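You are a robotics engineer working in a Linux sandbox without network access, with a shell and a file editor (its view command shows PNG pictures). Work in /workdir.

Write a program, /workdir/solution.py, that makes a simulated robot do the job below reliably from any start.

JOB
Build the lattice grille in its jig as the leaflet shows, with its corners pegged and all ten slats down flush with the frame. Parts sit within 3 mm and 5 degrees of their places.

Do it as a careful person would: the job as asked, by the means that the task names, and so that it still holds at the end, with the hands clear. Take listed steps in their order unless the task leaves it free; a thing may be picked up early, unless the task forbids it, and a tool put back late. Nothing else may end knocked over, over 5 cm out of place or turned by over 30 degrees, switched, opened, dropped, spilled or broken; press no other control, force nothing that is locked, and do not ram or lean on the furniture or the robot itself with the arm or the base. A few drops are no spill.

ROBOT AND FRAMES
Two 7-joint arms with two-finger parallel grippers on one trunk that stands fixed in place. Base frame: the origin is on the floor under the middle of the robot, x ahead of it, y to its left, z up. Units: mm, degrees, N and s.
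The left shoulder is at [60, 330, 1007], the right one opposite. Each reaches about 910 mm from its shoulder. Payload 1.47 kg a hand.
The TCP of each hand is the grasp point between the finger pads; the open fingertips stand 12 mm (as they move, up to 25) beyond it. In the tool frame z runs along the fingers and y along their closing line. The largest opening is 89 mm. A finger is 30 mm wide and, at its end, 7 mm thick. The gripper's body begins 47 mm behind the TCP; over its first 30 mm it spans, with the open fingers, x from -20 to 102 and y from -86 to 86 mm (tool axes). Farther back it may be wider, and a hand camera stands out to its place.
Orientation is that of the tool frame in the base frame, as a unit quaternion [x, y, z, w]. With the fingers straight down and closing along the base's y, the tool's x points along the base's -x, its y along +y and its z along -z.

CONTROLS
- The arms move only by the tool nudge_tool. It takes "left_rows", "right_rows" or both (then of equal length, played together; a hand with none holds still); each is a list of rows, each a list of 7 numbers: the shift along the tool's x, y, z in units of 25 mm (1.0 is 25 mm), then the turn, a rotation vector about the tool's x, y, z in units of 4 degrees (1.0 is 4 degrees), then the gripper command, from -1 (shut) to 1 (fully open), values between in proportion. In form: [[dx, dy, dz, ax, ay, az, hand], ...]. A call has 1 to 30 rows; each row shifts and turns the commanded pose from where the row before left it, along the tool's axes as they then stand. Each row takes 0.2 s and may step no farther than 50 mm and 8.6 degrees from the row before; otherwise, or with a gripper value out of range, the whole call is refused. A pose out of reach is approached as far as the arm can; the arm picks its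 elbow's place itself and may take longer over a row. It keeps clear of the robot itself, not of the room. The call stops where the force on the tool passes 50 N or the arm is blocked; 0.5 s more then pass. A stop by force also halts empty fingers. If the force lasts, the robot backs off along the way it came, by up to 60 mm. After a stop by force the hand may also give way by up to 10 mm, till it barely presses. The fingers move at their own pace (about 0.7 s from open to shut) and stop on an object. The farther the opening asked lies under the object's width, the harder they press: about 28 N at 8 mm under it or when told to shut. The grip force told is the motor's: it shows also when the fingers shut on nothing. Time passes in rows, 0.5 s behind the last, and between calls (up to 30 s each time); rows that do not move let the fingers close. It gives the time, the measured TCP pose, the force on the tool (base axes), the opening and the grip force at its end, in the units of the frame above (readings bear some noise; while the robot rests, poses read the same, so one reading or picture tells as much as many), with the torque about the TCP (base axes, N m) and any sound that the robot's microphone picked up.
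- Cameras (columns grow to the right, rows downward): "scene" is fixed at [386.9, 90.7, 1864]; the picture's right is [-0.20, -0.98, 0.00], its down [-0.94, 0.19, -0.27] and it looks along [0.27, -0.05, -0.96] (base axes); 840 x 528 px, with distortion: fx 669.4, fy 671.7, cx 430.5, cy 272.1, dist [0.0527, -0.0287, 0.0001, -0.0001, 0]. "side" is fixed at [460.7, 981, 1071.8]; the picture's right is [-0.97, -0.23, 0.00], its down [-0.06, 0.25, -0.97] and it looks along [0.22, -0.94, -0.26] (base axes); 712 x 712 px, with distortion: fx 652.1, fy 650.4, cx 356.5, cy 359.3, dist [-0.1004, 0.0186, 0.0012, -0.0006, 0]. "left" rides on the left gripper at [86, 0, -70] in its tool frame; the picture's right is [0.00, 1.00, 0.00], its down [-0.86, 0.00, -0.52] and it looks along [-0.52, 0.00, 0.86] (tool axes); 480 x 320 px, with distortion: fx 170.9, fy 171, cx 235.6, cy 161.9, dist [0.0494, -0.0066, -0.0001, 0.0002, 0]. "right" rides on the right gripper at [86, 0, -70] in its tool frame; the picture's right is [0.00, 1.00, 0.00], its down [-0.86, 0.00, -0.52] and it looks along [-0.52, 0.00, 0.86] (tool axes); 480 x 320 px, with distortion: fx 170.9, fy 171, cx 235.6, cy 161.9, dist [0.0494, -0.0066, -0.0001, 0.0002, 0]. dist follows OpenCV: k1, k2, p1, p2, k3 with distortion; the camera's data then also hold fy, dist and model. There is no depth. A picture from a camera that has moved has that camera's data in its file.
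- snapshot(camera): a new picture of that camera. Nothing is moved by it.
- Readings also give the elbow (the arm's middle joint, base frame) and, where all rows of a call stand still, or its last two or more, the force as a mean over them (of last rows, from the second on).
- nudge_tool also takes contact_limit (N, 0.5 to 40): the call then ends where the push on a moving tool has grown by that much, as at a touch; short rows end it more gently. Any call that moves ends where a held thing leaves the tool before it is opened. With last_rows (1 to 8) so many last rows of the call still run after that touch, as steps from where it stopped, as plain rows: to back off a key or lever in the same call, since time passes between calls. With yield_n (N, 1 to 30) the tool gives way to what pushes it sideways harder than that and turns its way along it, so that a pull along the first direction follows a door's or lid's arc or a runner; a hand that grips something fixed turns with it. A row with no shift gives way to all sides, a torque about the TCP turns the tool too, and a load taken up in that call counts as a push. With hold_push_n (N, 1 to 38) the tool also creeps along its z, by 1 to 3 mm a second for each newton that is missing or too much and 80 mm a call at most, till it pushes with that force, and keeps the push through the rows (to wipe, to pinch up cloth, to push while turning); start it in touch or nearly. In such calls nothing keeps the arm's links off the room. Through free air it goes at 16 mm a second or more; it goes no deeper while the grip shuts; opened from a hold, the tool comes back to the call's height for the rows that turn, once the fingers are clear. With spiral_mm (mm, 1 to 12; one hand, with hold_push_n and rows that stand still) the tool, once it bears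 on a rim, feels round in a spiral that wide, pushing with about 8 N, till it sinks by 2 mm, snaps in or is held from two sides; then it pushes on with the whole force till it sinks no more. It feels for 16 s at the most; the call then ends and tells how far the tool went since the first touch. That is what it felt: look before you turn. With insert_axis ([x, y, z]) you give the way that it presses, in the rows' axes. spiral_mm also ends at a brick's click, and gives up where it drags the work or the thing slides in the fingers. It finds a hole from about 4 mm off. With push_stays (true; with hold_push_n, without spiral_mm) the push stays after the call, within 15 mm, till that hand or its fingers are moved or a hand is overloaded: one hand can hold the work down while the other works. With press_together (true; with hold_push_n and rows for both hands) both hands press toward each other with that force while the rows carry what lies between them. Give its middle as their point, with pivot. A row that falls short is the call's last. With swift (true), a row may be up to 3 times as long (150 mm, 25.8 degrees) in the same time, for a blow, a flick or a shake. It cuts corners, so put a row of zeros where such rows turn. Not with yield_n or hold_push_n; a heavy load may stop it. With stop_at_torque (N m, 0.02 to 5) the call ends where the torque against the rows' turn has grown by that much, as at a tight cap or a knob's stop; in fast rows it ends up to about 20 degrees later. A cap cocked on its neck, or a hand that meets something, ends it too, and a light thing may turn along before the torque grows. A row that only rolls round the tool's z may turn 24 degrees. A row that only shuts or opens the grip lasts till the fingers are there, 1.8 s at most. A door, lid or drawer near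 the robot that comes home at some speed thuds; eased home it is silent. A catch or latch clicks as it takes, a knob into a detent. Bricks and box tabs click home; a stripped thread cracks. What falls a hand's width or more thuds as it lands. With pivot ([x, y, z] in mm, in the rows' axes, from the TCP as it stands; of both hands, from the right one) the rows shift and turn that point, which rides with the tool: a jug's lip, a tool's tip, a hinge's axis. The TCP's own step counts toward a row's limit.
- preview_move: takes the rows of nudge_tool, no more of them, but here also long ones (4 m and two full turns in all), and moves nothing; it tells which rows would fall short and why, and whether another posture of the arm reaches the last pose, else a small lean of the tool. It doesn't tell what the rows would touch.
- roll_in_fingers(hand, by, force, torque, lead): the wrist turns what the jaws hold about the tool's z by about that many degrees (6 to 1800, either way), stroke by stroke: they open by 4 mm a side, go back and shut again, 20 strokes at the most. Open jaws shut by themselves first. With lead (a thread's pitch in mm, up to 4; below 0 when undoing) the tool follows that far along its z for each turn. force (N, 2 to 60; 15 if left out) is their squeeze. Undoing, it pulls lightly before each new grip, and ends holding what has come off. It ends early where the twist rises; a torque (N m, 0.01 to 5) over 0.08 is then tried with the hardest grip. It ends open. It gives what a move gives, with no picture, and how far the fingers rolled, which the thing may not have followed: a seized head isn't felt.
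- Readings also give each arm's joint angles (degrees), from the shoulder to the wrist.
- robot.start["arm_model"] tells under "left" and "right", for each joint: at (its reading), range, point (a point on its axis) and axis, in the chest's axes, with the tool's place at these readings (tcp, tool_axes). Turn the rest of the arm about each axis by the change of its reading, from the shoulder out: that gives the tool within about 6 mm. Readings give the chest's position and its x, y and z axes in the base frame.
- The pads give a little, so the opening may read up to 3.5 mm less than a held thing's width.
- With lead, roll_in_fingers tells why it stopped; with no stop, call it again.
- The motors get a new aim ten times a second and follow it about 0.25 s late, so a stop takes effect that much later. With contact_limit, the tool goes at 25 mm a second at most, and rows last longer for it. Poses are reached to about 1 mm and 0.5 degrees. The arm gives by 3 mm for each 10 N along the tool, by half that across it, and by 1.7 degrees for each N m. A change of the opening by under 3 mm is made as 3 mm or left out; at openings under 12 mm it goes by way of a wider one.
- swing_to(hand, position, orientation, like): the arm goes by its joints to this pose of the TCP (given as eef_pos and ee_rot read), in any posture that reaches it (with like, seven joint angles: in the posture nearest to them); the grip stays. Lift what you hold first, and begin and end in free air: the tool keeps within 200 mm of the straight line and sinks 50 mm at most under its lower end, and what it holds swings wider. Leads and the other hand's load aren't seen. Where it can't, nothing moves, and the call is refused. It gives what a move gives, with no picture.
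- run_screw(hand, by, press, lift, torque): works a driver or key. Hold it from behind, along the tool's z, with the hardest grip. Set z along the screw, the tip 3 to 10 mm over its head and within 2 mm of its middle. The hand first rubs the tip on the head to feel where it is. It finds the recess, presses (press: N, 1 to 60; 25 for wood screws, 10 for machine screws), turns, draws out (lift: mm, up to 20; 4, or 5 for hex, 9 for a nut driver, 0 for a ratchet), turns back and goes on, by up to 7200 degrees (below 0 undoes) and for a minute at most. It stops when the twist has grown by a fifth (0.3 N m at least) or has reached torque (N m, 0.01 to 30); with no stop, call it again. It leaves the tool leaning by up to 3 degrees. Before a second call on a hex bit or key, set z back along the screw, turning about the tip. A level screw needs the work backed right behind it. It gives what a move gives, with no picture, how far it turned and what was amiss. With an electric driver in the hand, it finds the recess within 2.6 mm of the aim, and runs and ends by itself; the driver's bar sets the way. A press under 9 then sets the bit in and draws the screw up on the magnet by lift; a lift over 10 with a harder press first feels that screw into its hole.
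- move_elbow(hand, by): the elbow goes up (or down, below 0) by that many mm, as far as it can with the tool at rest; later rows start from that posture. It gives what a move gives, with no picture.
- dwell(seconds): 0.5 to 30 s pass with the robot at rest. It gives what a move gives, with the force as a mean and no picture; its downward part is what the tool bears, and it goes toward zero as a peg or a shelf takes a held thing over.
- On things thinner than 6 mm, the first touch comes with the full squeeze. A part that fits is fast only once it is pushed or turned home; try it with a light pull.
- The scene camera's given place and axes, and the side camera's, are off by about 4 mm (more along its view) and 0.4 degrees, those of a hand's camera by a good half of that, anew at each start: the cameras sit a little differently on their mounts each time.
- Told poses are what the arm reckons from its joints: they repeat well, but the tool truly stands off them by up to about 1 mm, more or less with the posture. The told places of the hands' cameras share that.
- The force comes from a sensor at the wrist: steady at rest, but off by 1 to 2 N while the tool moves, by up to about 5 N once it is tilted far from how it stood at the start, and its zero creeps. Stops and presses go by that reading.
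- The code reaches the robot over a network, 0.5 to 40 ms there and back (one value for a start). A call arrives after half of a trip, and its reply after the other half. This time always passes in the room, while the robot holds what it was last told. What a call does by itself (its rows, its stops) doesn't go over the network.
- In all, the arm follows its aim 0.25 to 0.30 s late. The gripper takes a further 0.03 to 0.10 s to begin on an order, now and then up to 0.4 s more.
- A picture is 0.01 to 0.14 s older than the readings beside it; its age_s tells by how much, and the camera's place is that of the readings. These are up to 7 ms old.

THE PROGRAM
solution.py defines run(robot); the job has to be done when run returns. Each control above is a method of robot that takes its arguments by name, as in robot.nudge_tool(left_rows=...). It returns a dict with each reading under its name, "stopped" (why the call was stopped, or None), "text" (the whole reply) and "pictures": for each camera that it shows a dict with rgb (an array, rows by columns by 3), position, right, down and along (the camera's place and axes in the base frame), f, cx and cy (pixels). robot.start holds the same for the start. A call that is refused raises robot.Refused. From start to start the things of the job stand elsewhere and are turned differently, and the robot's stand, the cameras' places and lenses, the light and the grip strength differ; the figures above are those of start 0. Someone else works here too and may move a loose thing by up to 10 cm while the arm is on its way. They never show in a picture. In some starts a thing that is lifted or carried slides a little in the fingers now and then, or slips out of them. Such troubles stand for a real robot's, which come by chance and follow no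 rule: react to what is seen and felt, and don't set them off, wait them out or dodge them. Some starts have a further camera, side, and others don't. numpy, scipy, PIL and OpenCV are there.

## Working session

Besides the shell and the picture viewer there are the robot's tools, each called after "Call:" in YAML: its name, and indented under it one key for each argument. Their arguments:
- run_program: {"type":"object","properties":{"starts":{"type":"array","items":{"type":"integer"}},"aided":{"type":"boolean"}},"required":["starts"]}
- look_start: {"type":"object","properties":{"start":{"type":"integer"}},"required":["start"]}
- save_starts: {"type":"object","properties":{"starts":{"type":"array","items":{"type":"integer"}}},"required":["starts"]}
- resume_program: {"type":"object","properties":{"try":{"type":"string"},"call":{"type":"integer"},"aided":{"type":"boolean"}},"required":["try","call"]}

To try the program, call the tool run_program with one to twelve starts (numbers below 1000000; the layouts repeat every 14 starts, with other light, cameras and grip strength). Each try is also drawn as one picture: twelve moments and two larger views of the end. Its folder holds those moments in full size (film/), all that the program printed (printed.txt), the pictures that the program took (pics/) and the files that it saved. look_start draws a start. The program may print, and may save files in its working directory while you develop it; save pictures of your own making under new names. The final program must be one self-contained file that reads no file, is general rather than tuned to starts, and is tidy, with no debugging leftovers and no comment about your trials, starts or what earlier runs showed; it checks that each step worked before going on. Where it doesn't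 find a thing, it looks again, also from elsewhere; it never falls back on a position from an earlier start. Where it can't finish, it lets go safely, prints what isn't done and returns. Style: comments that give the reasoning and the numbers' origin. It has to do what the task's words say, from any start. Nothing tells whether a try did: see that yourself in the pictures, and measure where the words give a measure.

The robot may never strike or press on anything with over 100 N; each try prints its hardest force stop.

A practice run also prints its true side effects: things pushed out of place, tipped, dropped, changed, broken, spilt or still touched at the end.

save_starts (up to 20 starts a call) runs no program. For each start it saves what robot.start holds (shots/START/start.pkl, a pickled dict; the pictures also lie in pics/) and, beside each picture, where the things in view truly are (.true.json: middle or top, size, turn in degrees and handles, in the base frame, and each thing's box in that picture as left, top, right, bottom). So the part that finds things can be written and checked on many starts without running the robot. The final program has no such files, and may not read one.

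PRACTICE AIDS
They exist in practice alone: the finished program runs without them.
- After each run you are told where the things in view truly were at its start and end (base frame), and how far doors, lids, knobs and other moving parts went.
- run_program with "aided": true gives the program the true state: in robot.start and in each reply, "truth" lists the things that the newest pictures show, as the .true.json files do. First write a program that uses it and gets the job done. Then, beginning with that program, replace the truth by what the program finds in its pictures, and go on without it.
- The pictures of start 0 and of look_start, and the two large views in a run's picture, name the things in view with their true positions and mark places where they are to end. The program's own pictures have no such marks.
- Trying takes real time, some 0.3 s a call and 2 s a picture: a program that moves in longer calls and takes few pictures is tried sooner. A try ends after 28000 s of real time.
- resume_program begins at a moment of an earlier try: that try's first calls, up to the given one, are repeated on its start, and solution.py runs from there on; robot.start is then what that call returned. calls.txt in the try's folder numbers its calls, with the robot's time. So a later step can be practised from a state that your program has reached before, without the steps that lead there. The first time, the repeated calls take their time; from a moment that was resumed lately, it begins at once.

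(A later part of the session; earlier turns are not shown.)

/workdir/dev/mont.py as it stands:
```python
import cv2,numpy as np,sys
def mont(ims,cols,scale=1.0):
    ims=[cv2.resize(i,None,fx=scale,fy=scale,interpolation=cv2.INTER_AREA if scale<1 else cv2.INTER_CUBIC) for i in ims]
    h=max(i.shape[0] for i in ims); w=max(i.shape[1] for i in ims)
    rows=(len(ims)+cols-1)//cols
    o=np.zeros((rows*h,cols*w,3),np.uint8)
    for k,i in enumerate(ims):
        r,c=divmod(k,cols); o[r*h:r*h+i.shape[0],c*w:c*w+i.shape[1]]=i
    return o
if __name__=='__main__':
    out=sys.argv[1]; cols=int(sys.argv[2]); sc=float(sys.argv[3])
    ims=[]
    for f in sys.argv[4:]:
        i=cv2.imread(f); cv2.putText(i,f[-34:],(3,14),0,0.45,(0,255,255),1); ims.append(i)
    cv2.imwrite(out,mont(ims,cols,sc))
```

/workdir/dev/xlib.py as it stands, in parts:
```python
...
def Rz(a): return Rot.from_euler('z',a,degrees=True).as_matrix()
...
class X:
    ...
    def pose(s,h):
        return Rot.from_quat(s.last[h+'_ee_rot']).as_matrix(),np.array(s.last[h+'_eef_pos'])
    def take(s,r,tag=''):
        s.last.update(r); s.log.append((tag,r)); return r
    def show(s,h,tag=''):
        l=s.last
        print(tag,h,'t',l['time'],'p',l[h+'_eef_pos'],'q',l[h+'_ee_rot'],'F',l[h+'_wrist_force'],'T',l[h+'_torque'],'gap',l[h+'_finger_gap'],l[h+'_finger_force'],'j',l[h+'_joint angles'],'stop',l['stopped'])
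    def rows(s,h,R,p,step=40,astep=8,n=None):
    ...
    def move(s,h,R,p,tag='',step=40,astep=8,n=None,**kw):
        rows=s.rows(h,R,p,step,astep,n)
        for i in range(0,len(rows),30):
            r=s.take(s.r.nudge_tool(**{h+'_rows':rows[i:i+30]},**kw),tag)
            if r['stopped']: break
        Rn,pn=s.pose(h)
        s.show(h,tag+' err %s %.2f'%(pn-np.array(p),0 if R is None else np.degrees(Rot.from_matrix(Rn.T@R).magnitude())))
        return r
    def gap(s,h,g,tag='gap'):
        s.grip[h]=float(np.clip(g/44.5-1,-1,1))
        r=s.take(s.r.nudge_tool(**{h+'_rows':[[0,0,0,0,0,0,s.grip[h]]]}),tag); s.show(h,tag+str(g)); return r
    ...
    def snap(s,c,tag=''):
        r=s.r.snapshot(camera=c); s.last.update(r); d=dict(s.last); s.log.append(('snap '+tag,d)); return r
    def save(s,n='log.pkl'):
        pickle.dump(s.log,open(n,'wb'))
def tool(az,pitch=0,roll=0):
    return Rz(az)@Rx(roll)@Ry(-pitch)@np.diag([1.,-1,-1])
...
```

View /workdir/dev/out/a.png

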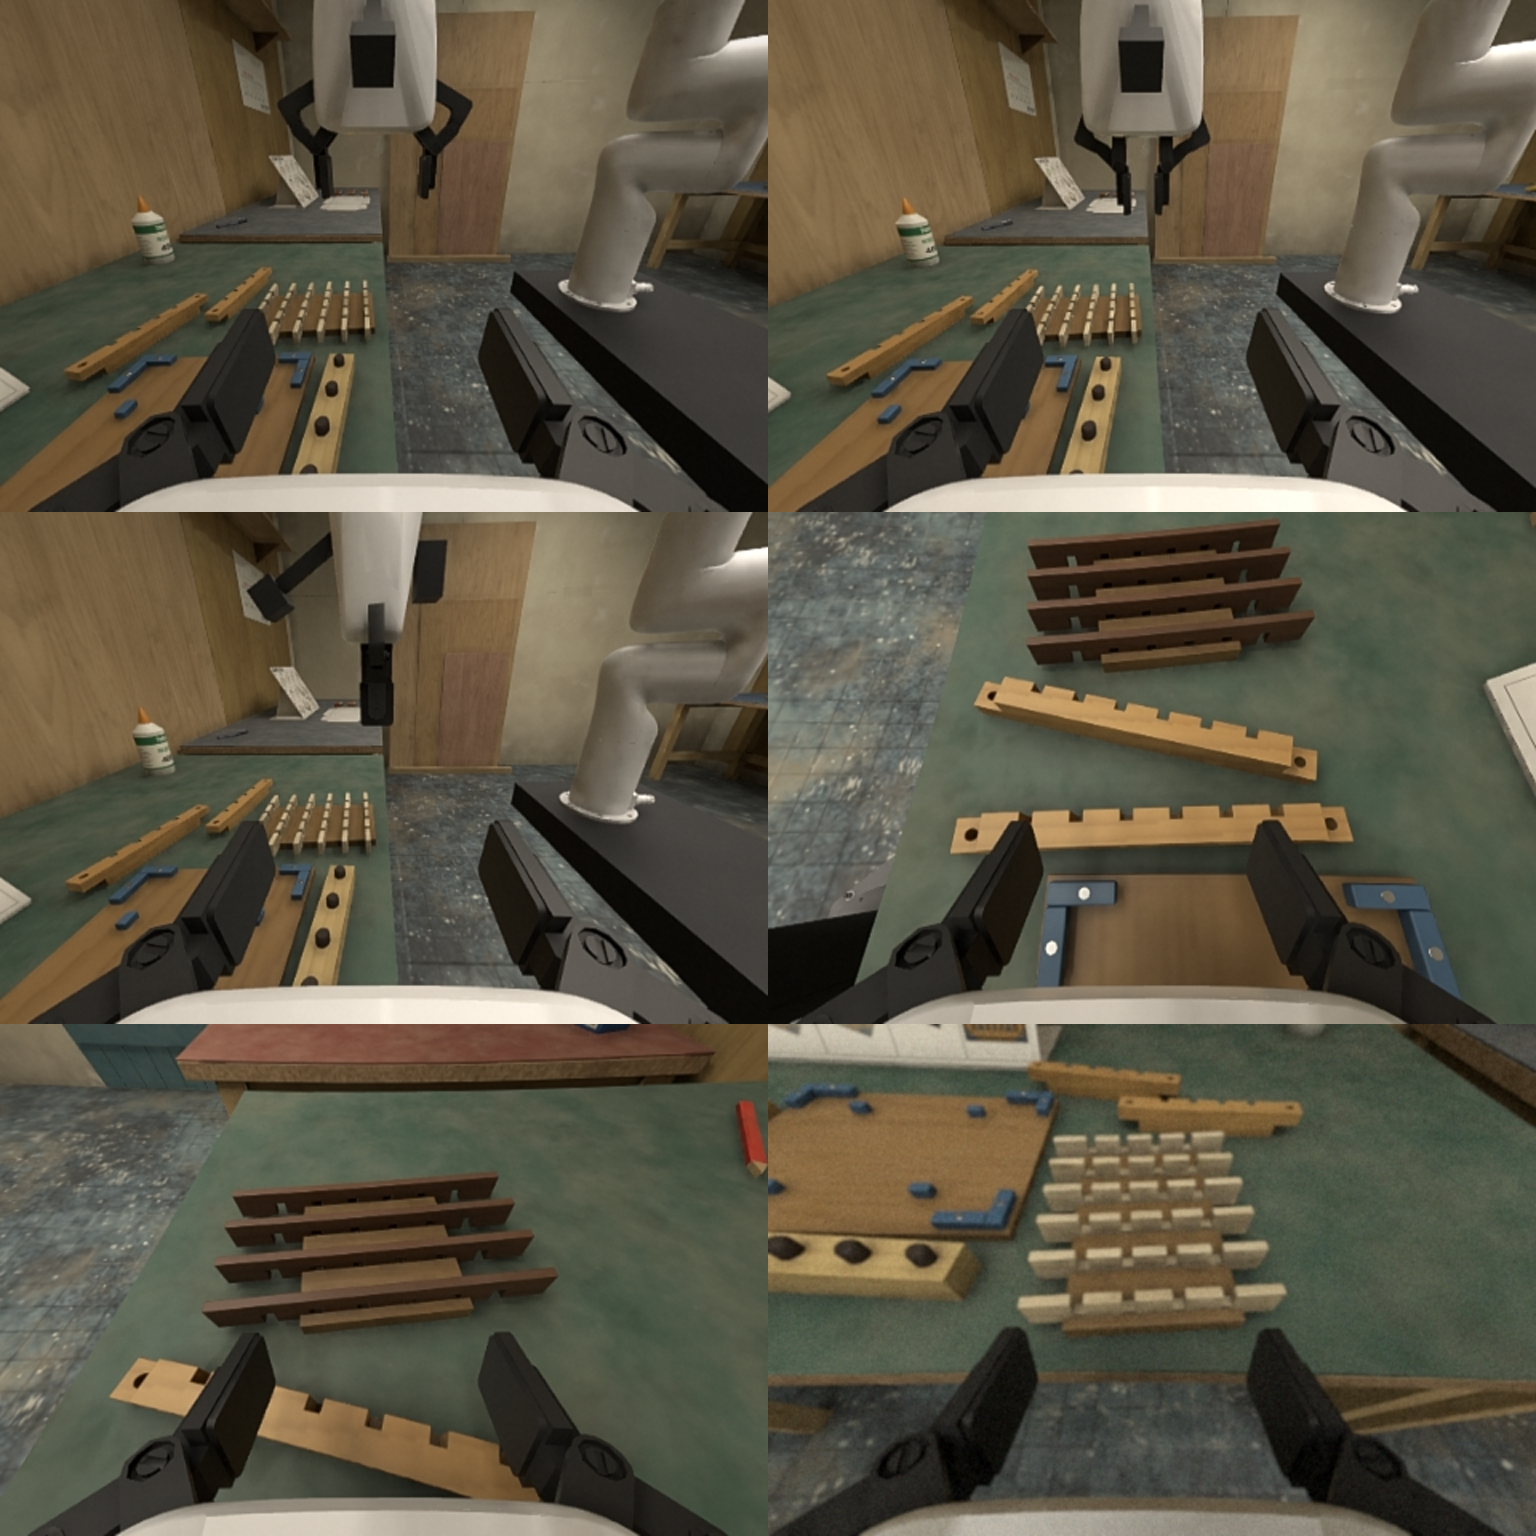

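```bash
cd /workdir; cat > dev/e3.py <<'E'
def run(robot):
    x=X(robot)
    h='right'
    try:
        x.move('left',tool(-90),[560,350,950],'a')
        x.move('right',tool(90),[560,-300,950],'a')
        R=tool(0,25);p=np.array([735,-20,830.])
        x.move(h,R,p,'go')
        cmd=[R.copy(),p.copy()]
        def seq(name,steps,**kw):
            E=[]
            for st in steps:
                st=np.atleast_2d(np.array(st,float)); rows=[]
                for d in st:
                    d=np.r_[d,0,0,0][:6]
                    rows.append([*map(float,cmd[0].T@d[:3]/25),*map(float,cmd[0].T@d[3:]/4),1.0]); cmd[1]=cmd[1]+d[:3]; cmd[0]=Rot.from_rotvec(d[3:],degrees=True).as_matrix()@cmd[0]
                x.take(robot.nudge_tool(right_rows=rows,**kw))
                Rm,pm=x.pose(h); E.append([*(pm-cmd[1]),*Rot.from_matrix(Rm@cmd[0].T).as_rotvec(degrees=True)])
            print(name); 
            for e in np.array(E).T: print('   ',' '.join('%5.2f'%v for v in e))
        seq('down1',[(0,0,-1)]*12)
        seq('y0.2',[(0,0.2,0)]*14)
        seq('yaw0.1',[(0,0,0,0,0,0.1)]*12)
        seq('z+-2',[(0,0,2),(0,0,-2)]*6)
        seq('z+-20',[(0,0,20),(0,0,-20)]*6)
        seq('there and back',[[(0,0,2),(0,0,-2)]]*12)
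        seq('z+-2 limit',[(0,0,2),(0,0,-2)]*6,contact_limit=5)
        seq('z+-2 and rest',[[(0,0,2)]+[(0,0,0)]*5,[(0,0,-2)]+[(0,0,0)]*5]*5)
        seq('slow',[[(0,0,.2)]*10,[(0,0,-.2)]*10]*5)
        x.move('right',tool(90),[560,-300,950],'a')
        # rolled grasp on a rail
        h='left'
        x.gap(h,55)
        for roll,c,yaw in ((-25,np.array([684,205,768.]),2),(-45,np.array([676,285,768.]),-14)):
            R=tool(yaw,0,roll)
            up=Rz(yaw)@np.array([0,-12,0])+c
            tip=up+R[:,2]*6+R[:,1]*(-12/np.cos(np.radians(roll)))
            p=tip-25.3*R[:,2]
            x.move(h,R,p+[0,0,60],'above'); x.gap(h,48); x.move(h,R,p,'down',step=5,contact_limit=6); x.snap(h,'pre')
            x.gap(h,0); x.snap(h,'shut')
            x.move(h,R,p+[0,0,30],'lift',step=10); x.snap(h,'lift')
            x.take(robot.dwell(seconds=10)); x.show(h,'dwell'); x.snap(h,'dwell')
            r=x.snap('scene'); print([t for t in r['truth'] if 'long' in t['name']])
            x.move(h,R,p+[0,0,-2],'put',step=3,contact_limit=4); x.gap(h,55); x.move(h,R,p+[0,0,80],'up')
        c=np.array([698,406,770.]);R=tool(6,20,6);x.gap(h,24)
        p=c-[0,0,10]-R@np.array([-15,0,25.3])+Rz(6)@np.array([-5,0,0])
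        x.move(h,R,p+[0,0,60],'above'); x.move(h,R,p,'down',step=5,contact_limit=6); x.snap(h,'pre')
        x.gap(h,0); x.snap(h,'shut')
        x.move(h,R,p+[0,0,30],'lift',step=10); x.snap(h,'lift')
        x.take(robot.dwell(seconds=10)); x.show(h,'dwell'); r=x.snap(h,'dwell'); print([t for t in r['truth'] if 'waln' in t['name']])
        x.move(h,R,p+[0,0,-2],'put',step=3,contact_limit=4); x.gap(h,24); x.move(h,R,p+[0,0,80],'up')
    finally:
        x.save()
E
cat dev/xlib.py dev/e3.py > solution.py
```

```text
(no output)
```

Call:
run_program:
  starts: [0]
  aided: true

```text
start 0: the program ran to its end; ended at 200 s after 152 calls; force stops 0; side effects: none; picture: runs/004_start0/film.png
truly, at the start (base frame, mm): long frame rail middle [684.0, 205.0, 754.0], turned 2.0 degrees; short frame stile middle [800.0, -324.0, 754.0], turned -95.0 degrees; long frame rail middle [676.0, 285.0, 754.0], turned -14.0 degrees; short frame stile middle [888.0, -194.0, 754.0], turned -102.0 degrees; maple slat middle [541.0, -259.0, 758.0], turned -86.0 degrees; maple slat middle [579.0, -256.0, 758.0], turned -86.0 degrees; maple slat middle [617.0, -254.0, 758.0], turned -86.0 degrees; maple slat middle [655.0, -251.0, 758.0], turned -86.0 degrees; maple slat middle [692.0, -248.0, 758.0], turned -86.0 degrees; maple slat middle [730.0, -246.0, 758.0], turned -86.0 degrees; walnut slat middle [689.0, 482.0, 758.0], turned 6.0 degrees; walnut slat middle [694.0, 444.0, 758.0], turned 6.0 degrees; walnut slat middle [698.0, 406.0, 758.0], turned 6.0 degrees; walnut slat middle [702.0, 369.0, 758.0], turned 6.0 degrees; corner peg middle [578.0, 40.0, 761.0], turned -93.0 degrees; corner peg middle [576.0, -6.0, 761.0], turned -93.0 degrees
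truly, at the end (base frame, mm): long frame rail middle [687.0, 199.0, 754.0], turned 2.0 degrees; short frame stile middle [800.0, -324.0, 754.0], turned -95.0 degrees; long frame rail middle [672.0, 268.0, 754.0], turned -13.0 degrees; short frame stile middle [888.0, -194.0, 754.0], turned -102.0 degrees; maple slat middle [541.0, -259.0, 758.0], turned -86.0 degrees; maple slat middle [579.0, -256.0, 758.0], turned -86.0 degrees; maple slat middle [617.0, -254.0, 758.0], turned -86.0 degrees; maple slat middle [655.0, -251.0, 758.0], turned -86.0 degrees; maple slat middle [692.0, -248.0, 758.0], turned -86.0 degrees; maple slat middle [730.0, -246.0, 758.0], turned -86.0 degrees; walnut slat middle [690.0, 482.0, 758.0], turned 6.0 degrees; walnut slat middle [694.0, 444.0, 758.0], turned 6.0 degrees; walnut slat middle [698.0, 407.0, 758.0], turned 6.0 degrees; walnut slat middle [704.0, 368.0, 758.0], turned 6.0 degrees; corner peg middle [578.0, 40.0, 761.0], turned -93.0 degrees; corner peg middle [576.0, -6.0, 761.0], turned -93.0 degrees
2.0, 270.0, 754.0], 'size': [274.0, 24.0, 28.0], 'yaw': -13.0, 'tilt': 0, 'foot_top_z': [740.0, 768.0]}]
put err [ 0.2   0.16 14.55] 0.15 l p [679.5, 298.4, 782.2] F [-1.1, -1.5, 0.5] T [0.25, -0.1, 0.05] gap 0.0 19.8 j [-4, 60, -11, 62, 49, 86, -42] S605 stopped in row 8 (left hand): the force on the tool changed by as much
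gap55 l p [680.4, 300.5, 785.9] F [-1.4, -0.2, 6.5] T [0.68, -0.25, 0.11] gap 54.7 0.1 j [-4, 59, -11, 63, 49, 86, -43] S603 
up err [ 0.2  -0.64 -2.65] 0.69 l p [679.5, 297.6, 847.0] F [-0.8, -0.9, 0.9] T [0.22, -0.09, 0.05] gap 54.7 0.1 j [-5, 54, -11, 62, 48, 91, -39] S606 
gap24 l p [679.0, 297.6, 846.7] F [-1.0, -1.1, 0.7] T [0.22, -0.11, 0.04] gap 23.9 0.2 j [-5, 54, -11, 62, 48, 91, -39] S606 
above err [ 0.04  0.16 -0.35] 0.33 l p [698.8, 403.2, 848.4] F [0.1, 0.0, -0.4] T [0.0, -0.03, 0.02] gap 23.9 0.0 j [28, 35, -37, 104, 27, 28, -17] S489 
down err [-0.96 -0.14  0.25] 0.41 l p [697.8, 402.9, 789.0] F [0.2, -0.2, -0.6] T [0.02, -0.01, 0.0] gap 23.9 0.0 j [24, 41, -31, 104, 31, 22, -19] S488 
gap0 l p [698.1, 402.8, 789.3] F [-0.1, -0.1, -0.2] T [0.0, -0.05, 0.01] gap 8.0 28.1 j [24, 41, -31, 104, 31, 22, -19] S488 
lift err [-0.06  0.46  0.05] 0.10 l p [698.7, 403.5, 818.8] F [0.5, 0.0, -0.7] T [0.0, 0.04, 0.0] gap 8.0 27.7 j [25, 38, -33, 104, 29, 25, -18] S487 
dwell l p [698.7, 403.4, 818.6] F [0.5, 0.1, -0.8] T [-0.01, 0.03, 0.0] gap 8.0 28.1 j [25, 38, -33, 104, 29, 25, -18] S487 
[{'name': 'walnut slat', 'centre': [690.0, 482.0, 758.0], 'size': [241.0, 8.0, 24.0], 'yaw': 6.0, 'tilt': 0, 'foot_top_z': [746.0, 770.0]}, {'name': 'walnut slat', 'centre': [694.0, 444.0, 758.0], 'size': [241.0, 8.0, 24.0], 'yaw': 6.0, 'tilt': 0, 'foot_top_z': [746.0, 770.0]}, {'name': 'walnut slat', 'centre': [698.0, 406.0, 788.0], 'size': [241.0, 8.0, 24.0], 'yaw': 6.0, 'tilt': 5, 'foot_top_z': [775.0, 801.0]}, {'name': 'walnut slat', 'centre': [704.0, 368.0, 758.0], 'size': [241.0, 8.0, 24.0], 'yaw': 6.0, 'tilt': 0, 'foot_top_z': [746.0, 770.0]}]
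put err [ 0.24 -0.24  2.45] 0.10 l p [699.0, 402.8, 789.2] F [0.0, -0.1, -0.1] T [0.01, 0.0, 0.03] gap 8.0 28.2 j [23, 41, -30, 104, 31, 22, -19] S487 stopped in row 11 (left hand): the force on the tool changed by as muc
gap24 l p [699.0, 402.8, 789.1] F [0.1, -0.3, -0.6] T [0.03, -0.03, 0.01] gap 23.9 0.1 j [23, 41, -30, 104, 31, 22, -19] S487 
up err [-0.46  0.06  0.25] 0.25 l p [698.3, 403.1, 869.0] F [0.0, -0.3, -0.4] T [0.02, -0.05, 0.01] gap 23.9 0.0 j [28, 33, -37, 103, 24, 30, -15] S491
```

```bash
cd /workdir; d=$(ls -d runs/* | tail -1); cut -c1-420 $d/printed.txt | head -88; cd dev; python3 -c "
import pickle,cv2
from mont import mont
L=pickle.load(open('../$d/log.pkl','rb'))
S=[r['pictures']['left']['rgb'][:,80:400,::-1] for t,r in L if t.startswith('snap') and 'left' in r['pictures']]
cv2.imwrite('out/a.png',mont(S,4,1.1))
"
```

```text
a err [-0.2  0.1  0.1] 0.27 l p [559.8, 350.1, 950.1] F [-0.2, 0.3, 0.4] T [-0.05, -0.04, 0.0] gap 88.8 0.1 j [21, 7, -25, 111, 3, 61, -95] S464 
a err [-0.1 -0.3  1.4] 0.30 r p [559.9, -300.3, 951.4] F [0.3, -0.1, 0.2] T [0.02, 0.04, -0.01] gap 88.8 0.1 j [65, 15, -66, 111, 15, 63, -98] S466 
go err [ 1.  -0.1  0.1] 0.33 r p [736.0, -20.1, 830.1] F [0.7, 0.0, 0.3] T [0.0, 0.1, -0.01] gap 88.8 0.1 j [61, 65, -56, 73, 53, 44, 3] S580 
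down1
     1.20  1.00  1.00  1.00  1.00  1.10  1.00  0.70  0.90  0.80  1.00  0.90
     0.80  0.80  0.70  0.70  0.60  0.60  0.30  0.50  0.30  0.50  0.30  0.50
     0.20 -0.20 -0.20 -0.10 -0.30  0.30  0.50  0.20  0.30  0.10  0.00 -0.20
     0.25  0.27  0.27  0.27  0.25  0.27  0.27  0.27  0.27  0.27  0.27  0.27
    -0.07  0.04  0.04  0.04  0.04 -0.07  0.04 -0.07 -0.07 -0.07 -0.07 -0.07
    -0.06 -0.17 -0.17 -0.17 -0.06 -0.17 -0.17 -0.17 -0.17 -0.17 -0.17 -0.17
y0.2
     0.90  0.90  0.90  0.70  0.70  0.70  0.70  0.70  1.20  1.20  1.20  1.20  1.20  1.40
     0.30  0.10 -0.10  0.70  0.50  0.30  0.10 -0.10  0.60  0.40  0.20  0.00 -0.20  0.50
    -0.20 -0.10 -0.10  0.00  0.00  0.10  0.10  0.10 -0.10 -0.20 -0.10 -0.10 -0.10 -0.20
     0.27  0.27  0.27  0.25  0.27  0.27  0.27  0.27  0.25  0.27  0.27  0.25  0.27  0.25
    -0.07 -0.07 -0.07 -0.07 -0.07 -0.07 -0.07 -0.07  0.04  0.04  0.04  0.04  0.04  0.04
    -0.17 -0.17 -0.17 -0.06 -0.17 -0.17 -0.17 -0.17 -0.06 -0.17 -0.17 -0.06 -0.17 -0.06
yaw0.1
     1.40  1.40  1.40  1.50  1.40  1.40  1.40  1.40  1.40  1.40  1.40  1.40
     0.50  0.50  0.50  0.30  0.50  0.40  0.50  0.50  0.20  0.40  0.40  0.40
    -0.20 -0.10 -0.10 -0.20 -0.10 -0.20 -0.20 -0.20 -0.20 -0.10 -0.20 -0.20
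     0.25  0.25  0.25  0.29  0.29  0.29  0.26  0.29  0.27  0.27  0.27  0.27
     0.04  0.04  0.04  0.04  0.04  0.04  0.04 -0.07  0.04  0.04  0.04  0.04
    -0.16 -0.26 -0.36 -0.10 -0.20 -0.30 -0.29 -0.50 -0.02 -0.12 -0.22 -0.32
z+-2
     1.30  1.20  1.50  1.50  1.40  1.60  1.30  1.40  1.60  1.40  1.40  1.40
     0.70  0.50  0.60  0.50  0.30  0.50  0.70  0.50  0.40  0.50  0.70  0.50
     0.40  0.00  0.40  0.20  0.40  0.10  0.60  0.30 -0.30  0.40 -0.20 -0.60
     0.27  0.30  0.39  0.27  0.39  0.27  0.27  0.27  0.27  0.27  0.27  0.30
     0.04  0.16 -0.07  0.04  0.05  0.16  0.04  0.04  0.04  0.04  0.04  0.04
    -0.32 -0.43 -0.29 -0.32 -0.29 -0.32 -0.32 -0.32 -0.32 -0.32 -0.32 -0.43
z+-20
     0.80  0.80  0.90  1.40  0.70  1.00  0.80  1.90  1.30  1.20  0.80  0.50
     0.30 -0.30  0.30 -0.10  0.20  0.30  0.00 -0.10  0.30  0.30  0.20  1.10
     0.00 -0.20  0.60  0.20 -0.60  0.30 -0.20  0.60 -0.60  0.70 -0.50  0.30
     0.30  0.30  0.27  0.27  0.27  0.27  0.27  0.27  0.27  0.39  0.27  0.27
     0.04  0.04  0.04  0.04  0.04  0.04  0.04 -0.07  0.04  0.05  0.04  0.04
    -0.43 -0.43 -0.32 -0.32 -0.32 -0.32 -0.32 -0.32 -0.32 -0.29 -0.32 -0.32
there and back
     1.30  1.40  1.30  1.30  1.40  1.40  1.60  1.40  1.30  1.30  1.10  1.20
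     0.30  0.50  0.50  0.60  0.00  0.40  0.50  0.60  0.70  0.60  0.60  0.60
    -0.30  0.60  0.20  0.20  0.10 -0.30  0.00  0.20  0.40  0.00  0.20  0.30
     0.27  0.30  0.30  0.30  0.30  0.27  0.27  0.27  0.27  0.27  0.27  0.27
     0.04  0.04  0.04  0.04  0.04  0.04 -0.07 -0.07 -0.07 -0.07 -0.07 -0.07
    -0.32 -0.43 -0.43 -0.43 -0.43 -0.32 -0.32 -0.32 -0.32 -0.32 -0.32 -0.32
z+-2 limit
     1.20  1.50  1.30  1.30  1.00  1.00  1.00  1.20  1.40  1.20  1.20  1.20
     0.80  0.60  0.80  1.00  0.50  0.50  0.50  0.50  0.60  0.50  0.50  0.50
     0.60  0.30  1.10  0.60  0.80 -0.20 -0.10 -0.30  0.30 -0.40  0.10 -0.50
     0.39  0.30  0.39  0.27  0.27  0.27  0.30  0.27  0.30  0.27  0.30  0.27
     0.05  0.04  0.05  0.04  0.04  0.04 -0.07  0.04  0.04  0.04  0.04  0.16
    -0.29 -0.43 -0.29 -0.32 -0.32 -0.32 -0.43 -0.32 -0.43 -0.32 -0.43 -0.32
z+-2 and rest
     1.30  1.40  1.50  1.30  1.40  1.60  1.40  1.30  1.10  1.30
     0.50  0.50  0.50  0.60  0.50  0.50  0.20  0.60  0.60  0.50
    -0.30  0.00  0.10  0.20  0.00 -0.10  0.00  0.20  0.10  0.10
     0.30  0.30  0.27  0.27  0.27  0.30  0.30  0.30  0.27  0.27
     0.04  0.04  0.04  0.04  0.04  0.04  0.04  0.04  0.04  0.04
    -0.43 -0.43 -0.32 -0.32 -0.32 -0.43 -0.43 -0.43 -0.32 -0.32
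slow
     1.20  1.10  1.20  1.20  1.20  1.10  0.80  1.20  1.20  1.10
     0.60  0.30  0.60  0.50  0.80  0.40  0.50  0.70  0.80  0.70
     0.20 -0.10  0.10 -0.20 -0.10 -0.40  0.80 -0.20  0.60  0.70
     0.27  0.27  0.27  0.27  0.27  0.27  0.27  0.27  0.30  0.27
     0.04  0.04  0.04  0.04  0.04  0.04 -0.07 -0.07  0.04  0.04
    -0.32 -0.32 -0.32 -0.32 -0.32 -0.32 -0.32 -0.32 -0.43 -0.32
a err [ 0.5 -0.5 -0.6] 0.50 r p [560.5, -300.5, 949.4] F [0.5, -0.3, 0.3] T [0.06, 0.06, 0.0] gap 88.8 0.1 j [65, 16, -67, 111, 16, 63, -99] S466 
gap55 l p [559.6, 349.9, 949.8] F [-0.1, 0.3, -0.1] T [-0.04, -0.02, 0.0] gap 54.7 0.1 j [21, 7, -25, 112, 3, 61, -95] S463 
above err [ 0.98  0.55 -0.5 ] 0.63 l p [684.7, 213.7, 839.4] F [-0.7, -0.5, 0.8] T [0.13, -0.09, 0.03] gap 54.7 0.0 j [19, 41, -22, 84, 44, 63, -18] S550 
gap48 l p [684.4, 214.1, 839.1] F [-0.7, -0.3, 0.5] T [0.07, -0.08, 0.02] gap 48.0 0.1 j [19, 40, -21, 85, 44, 62, -19] S547 
down err [-1.22 -0.45  0.1 ] 0.29 l p [682.5, 212.7, 780.0] F [-0.4, -0.2, 0.5] T [0.07, -0.06, 0.01] gap 48.0 0.0 j [19, 46, -21, 86, 49, 58, -23] S544 
gap0 l p [683.4, 214.2, 783.2] F [-1.4, 1.2, 4.9] T [0.15, -0.01, 0.03] gap 25.6 27.8 j [19, 45, -21, 86, 49, 58, -23] S544 
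lift err [-0.92 -1.55 -2.8 ] 0.29 l p [682.8, 211.6, 807.1] F [-0.6, -0.5, -0.5] T [0.13, -0.07, 0.02] gap 25.2 27.9 j [19, 43, -21, 86, 47, 60, -21] S545 
dwell l p [683.0, 211.8, 807.1] F [-0.5, -0.5, -0.5] T [0.14, -0.06, 0.01] gap 25.2 27.4 j [19, 43, -21, 86, 47, 60, -22] S545 
[{'name': 'long frame rail', 'centre': [685.0, 200.0, 779.0], 'size': [274.0, 24.0, 28.0], 'yaw': 2.0, 'tilt': 11, 'foot_top_z': [762.0, 795.0]}, {'name': 'long frame rail', 'centre': [676.0, 285.0, 754.0], 'size': [274.0, 24.0, 28.0], 'yaw': -14.0, 'tilt': 0, 'foot_top_z': [740.0, 768.0]}]
put err [ 1.18 -0.05  6.4 ] 0.46 l p [684.9, 213.1, 784.3] F [-0.3, -0.5, 0.4] T [0.15, -0.18, 0.03] gap 25.2 27.8 j [18, 46, -20, 85, 48, 58, -23] S546 stopped in row 10 (left hand): the force on the tool changed by as muc
gap55 l p [684.0, 213.4, 784.5] F [-0.6, -0.4, 0.6] T [0.1, -0.07, 0.02] gap 55.2 0.1 j [18, 45, -20, 85, 48, 58, -23] S545 
up err [-0.72 -0.35  0.  ] 0.47 l p [683.0, 212.8, 859.9] F [-0.3, -0.8, 0.8] T [0.17, -0.03, 0.0] gap 55.2 0.0 j [19, 38, -22, 85, 44, 63, -18] S547 
above err [ 0.2   0.76 -0.05] 0.42 l p [679.5, 299.0, 829.6] F [-1.2, -0.7, 0.6] T [0.17, -0.11, 0.09] gap 55.2 0.1 j [-4, 55, -13, 63, 49, 90, -40] S604 
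gap48 l p [679.5, 298.3, 829.8] F [-1.0, -1.0, 0.5] T [0.19, -0.1, 0.04] gap 48.4 0.1 j [-4, 55, -13, 62, 49, 90, -40] S605 
down err [ 0.7   0.66 15.95] 0.50 l p [680.0, 298.9, 785.6] F [-1.5, -1.0, 1.0] T [0.23, -0.14, 0.1] gap 48.4 0.1 j [-4, 59, -12, 62, 49, 86, -42] S604 stopped in row 12 (left hand): the force on the tool changed by as muc
gap0 l p [679.3, 298.0, 785.1] F [-1.0, -1.3, 0.9] T [0.26, -0.11, 0.05] gap 0.0 19.8 j [-4, 59, -12, 63, 49, 86, -42] S604 
lift err [-0.1   0.16  0.35] 0.08 l p [679.2, 298.4, 800.0] F [-0.6, -1.0, 0.5] T [0.2, -0.05, 0.02] gap 0.0 20.3 j [-4, 58, -12, 63, 49, 87, -42] S604 
dwell l p [679.0, 298.4, 800.0] F [-0.8, -1.0, 0.4] T [0.18, -0.08, 0.03] gap 0.0 20.3 j [-4, 57, -12, 64, 49, 87, -42] S602 
[{'name': 'long frame rail', 'centre': [687.0, 199.0, 754.0], 'size': [274.0, 24.0, 28.0], 'yaw': 2.0, 'tilt': 0, 'foot_top_z': [740.0, 768.0]}, {'name': 'long frame rail', 'centre': [672.0, 270.0, 754.0], 'size': [274.0, 24.0, 28.0], 'yaw': -13.0, 'tilt': 0, 'foot_top_z': [740.0, 768.0]}]
put err [ 0.2   0.16 14.55] 0.15 l p [679.5, 298.4, 782.2] F [-1.1, -1.5, 0.5] T [0.25, -0.1, 0.05] gap 0.0 19.8 j [-4, 60, -11, 62, 49, 86, -42] S605 stopped in row 8 (left hand): the force on the tool changed by as much
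gap55 l p [680.4, 300.5, 785.9] F [-1.4, -0.2, 6.5] T [0.68, -0.25, 0.11] gap 54.7 0.1 j [-4, 59, -11, 63, 49, 86, -43] S603 
up err [ 0.2  -0.64 -2.65] 0.69 l p [679.5, 297.6, 847.0] F [-0.8, -0.9, 0.9] T [0.22, -0.09, 0.05] gap 54.7 0.1 j [-5, 54, -11, 62, 48, 91, -39] S606 
```

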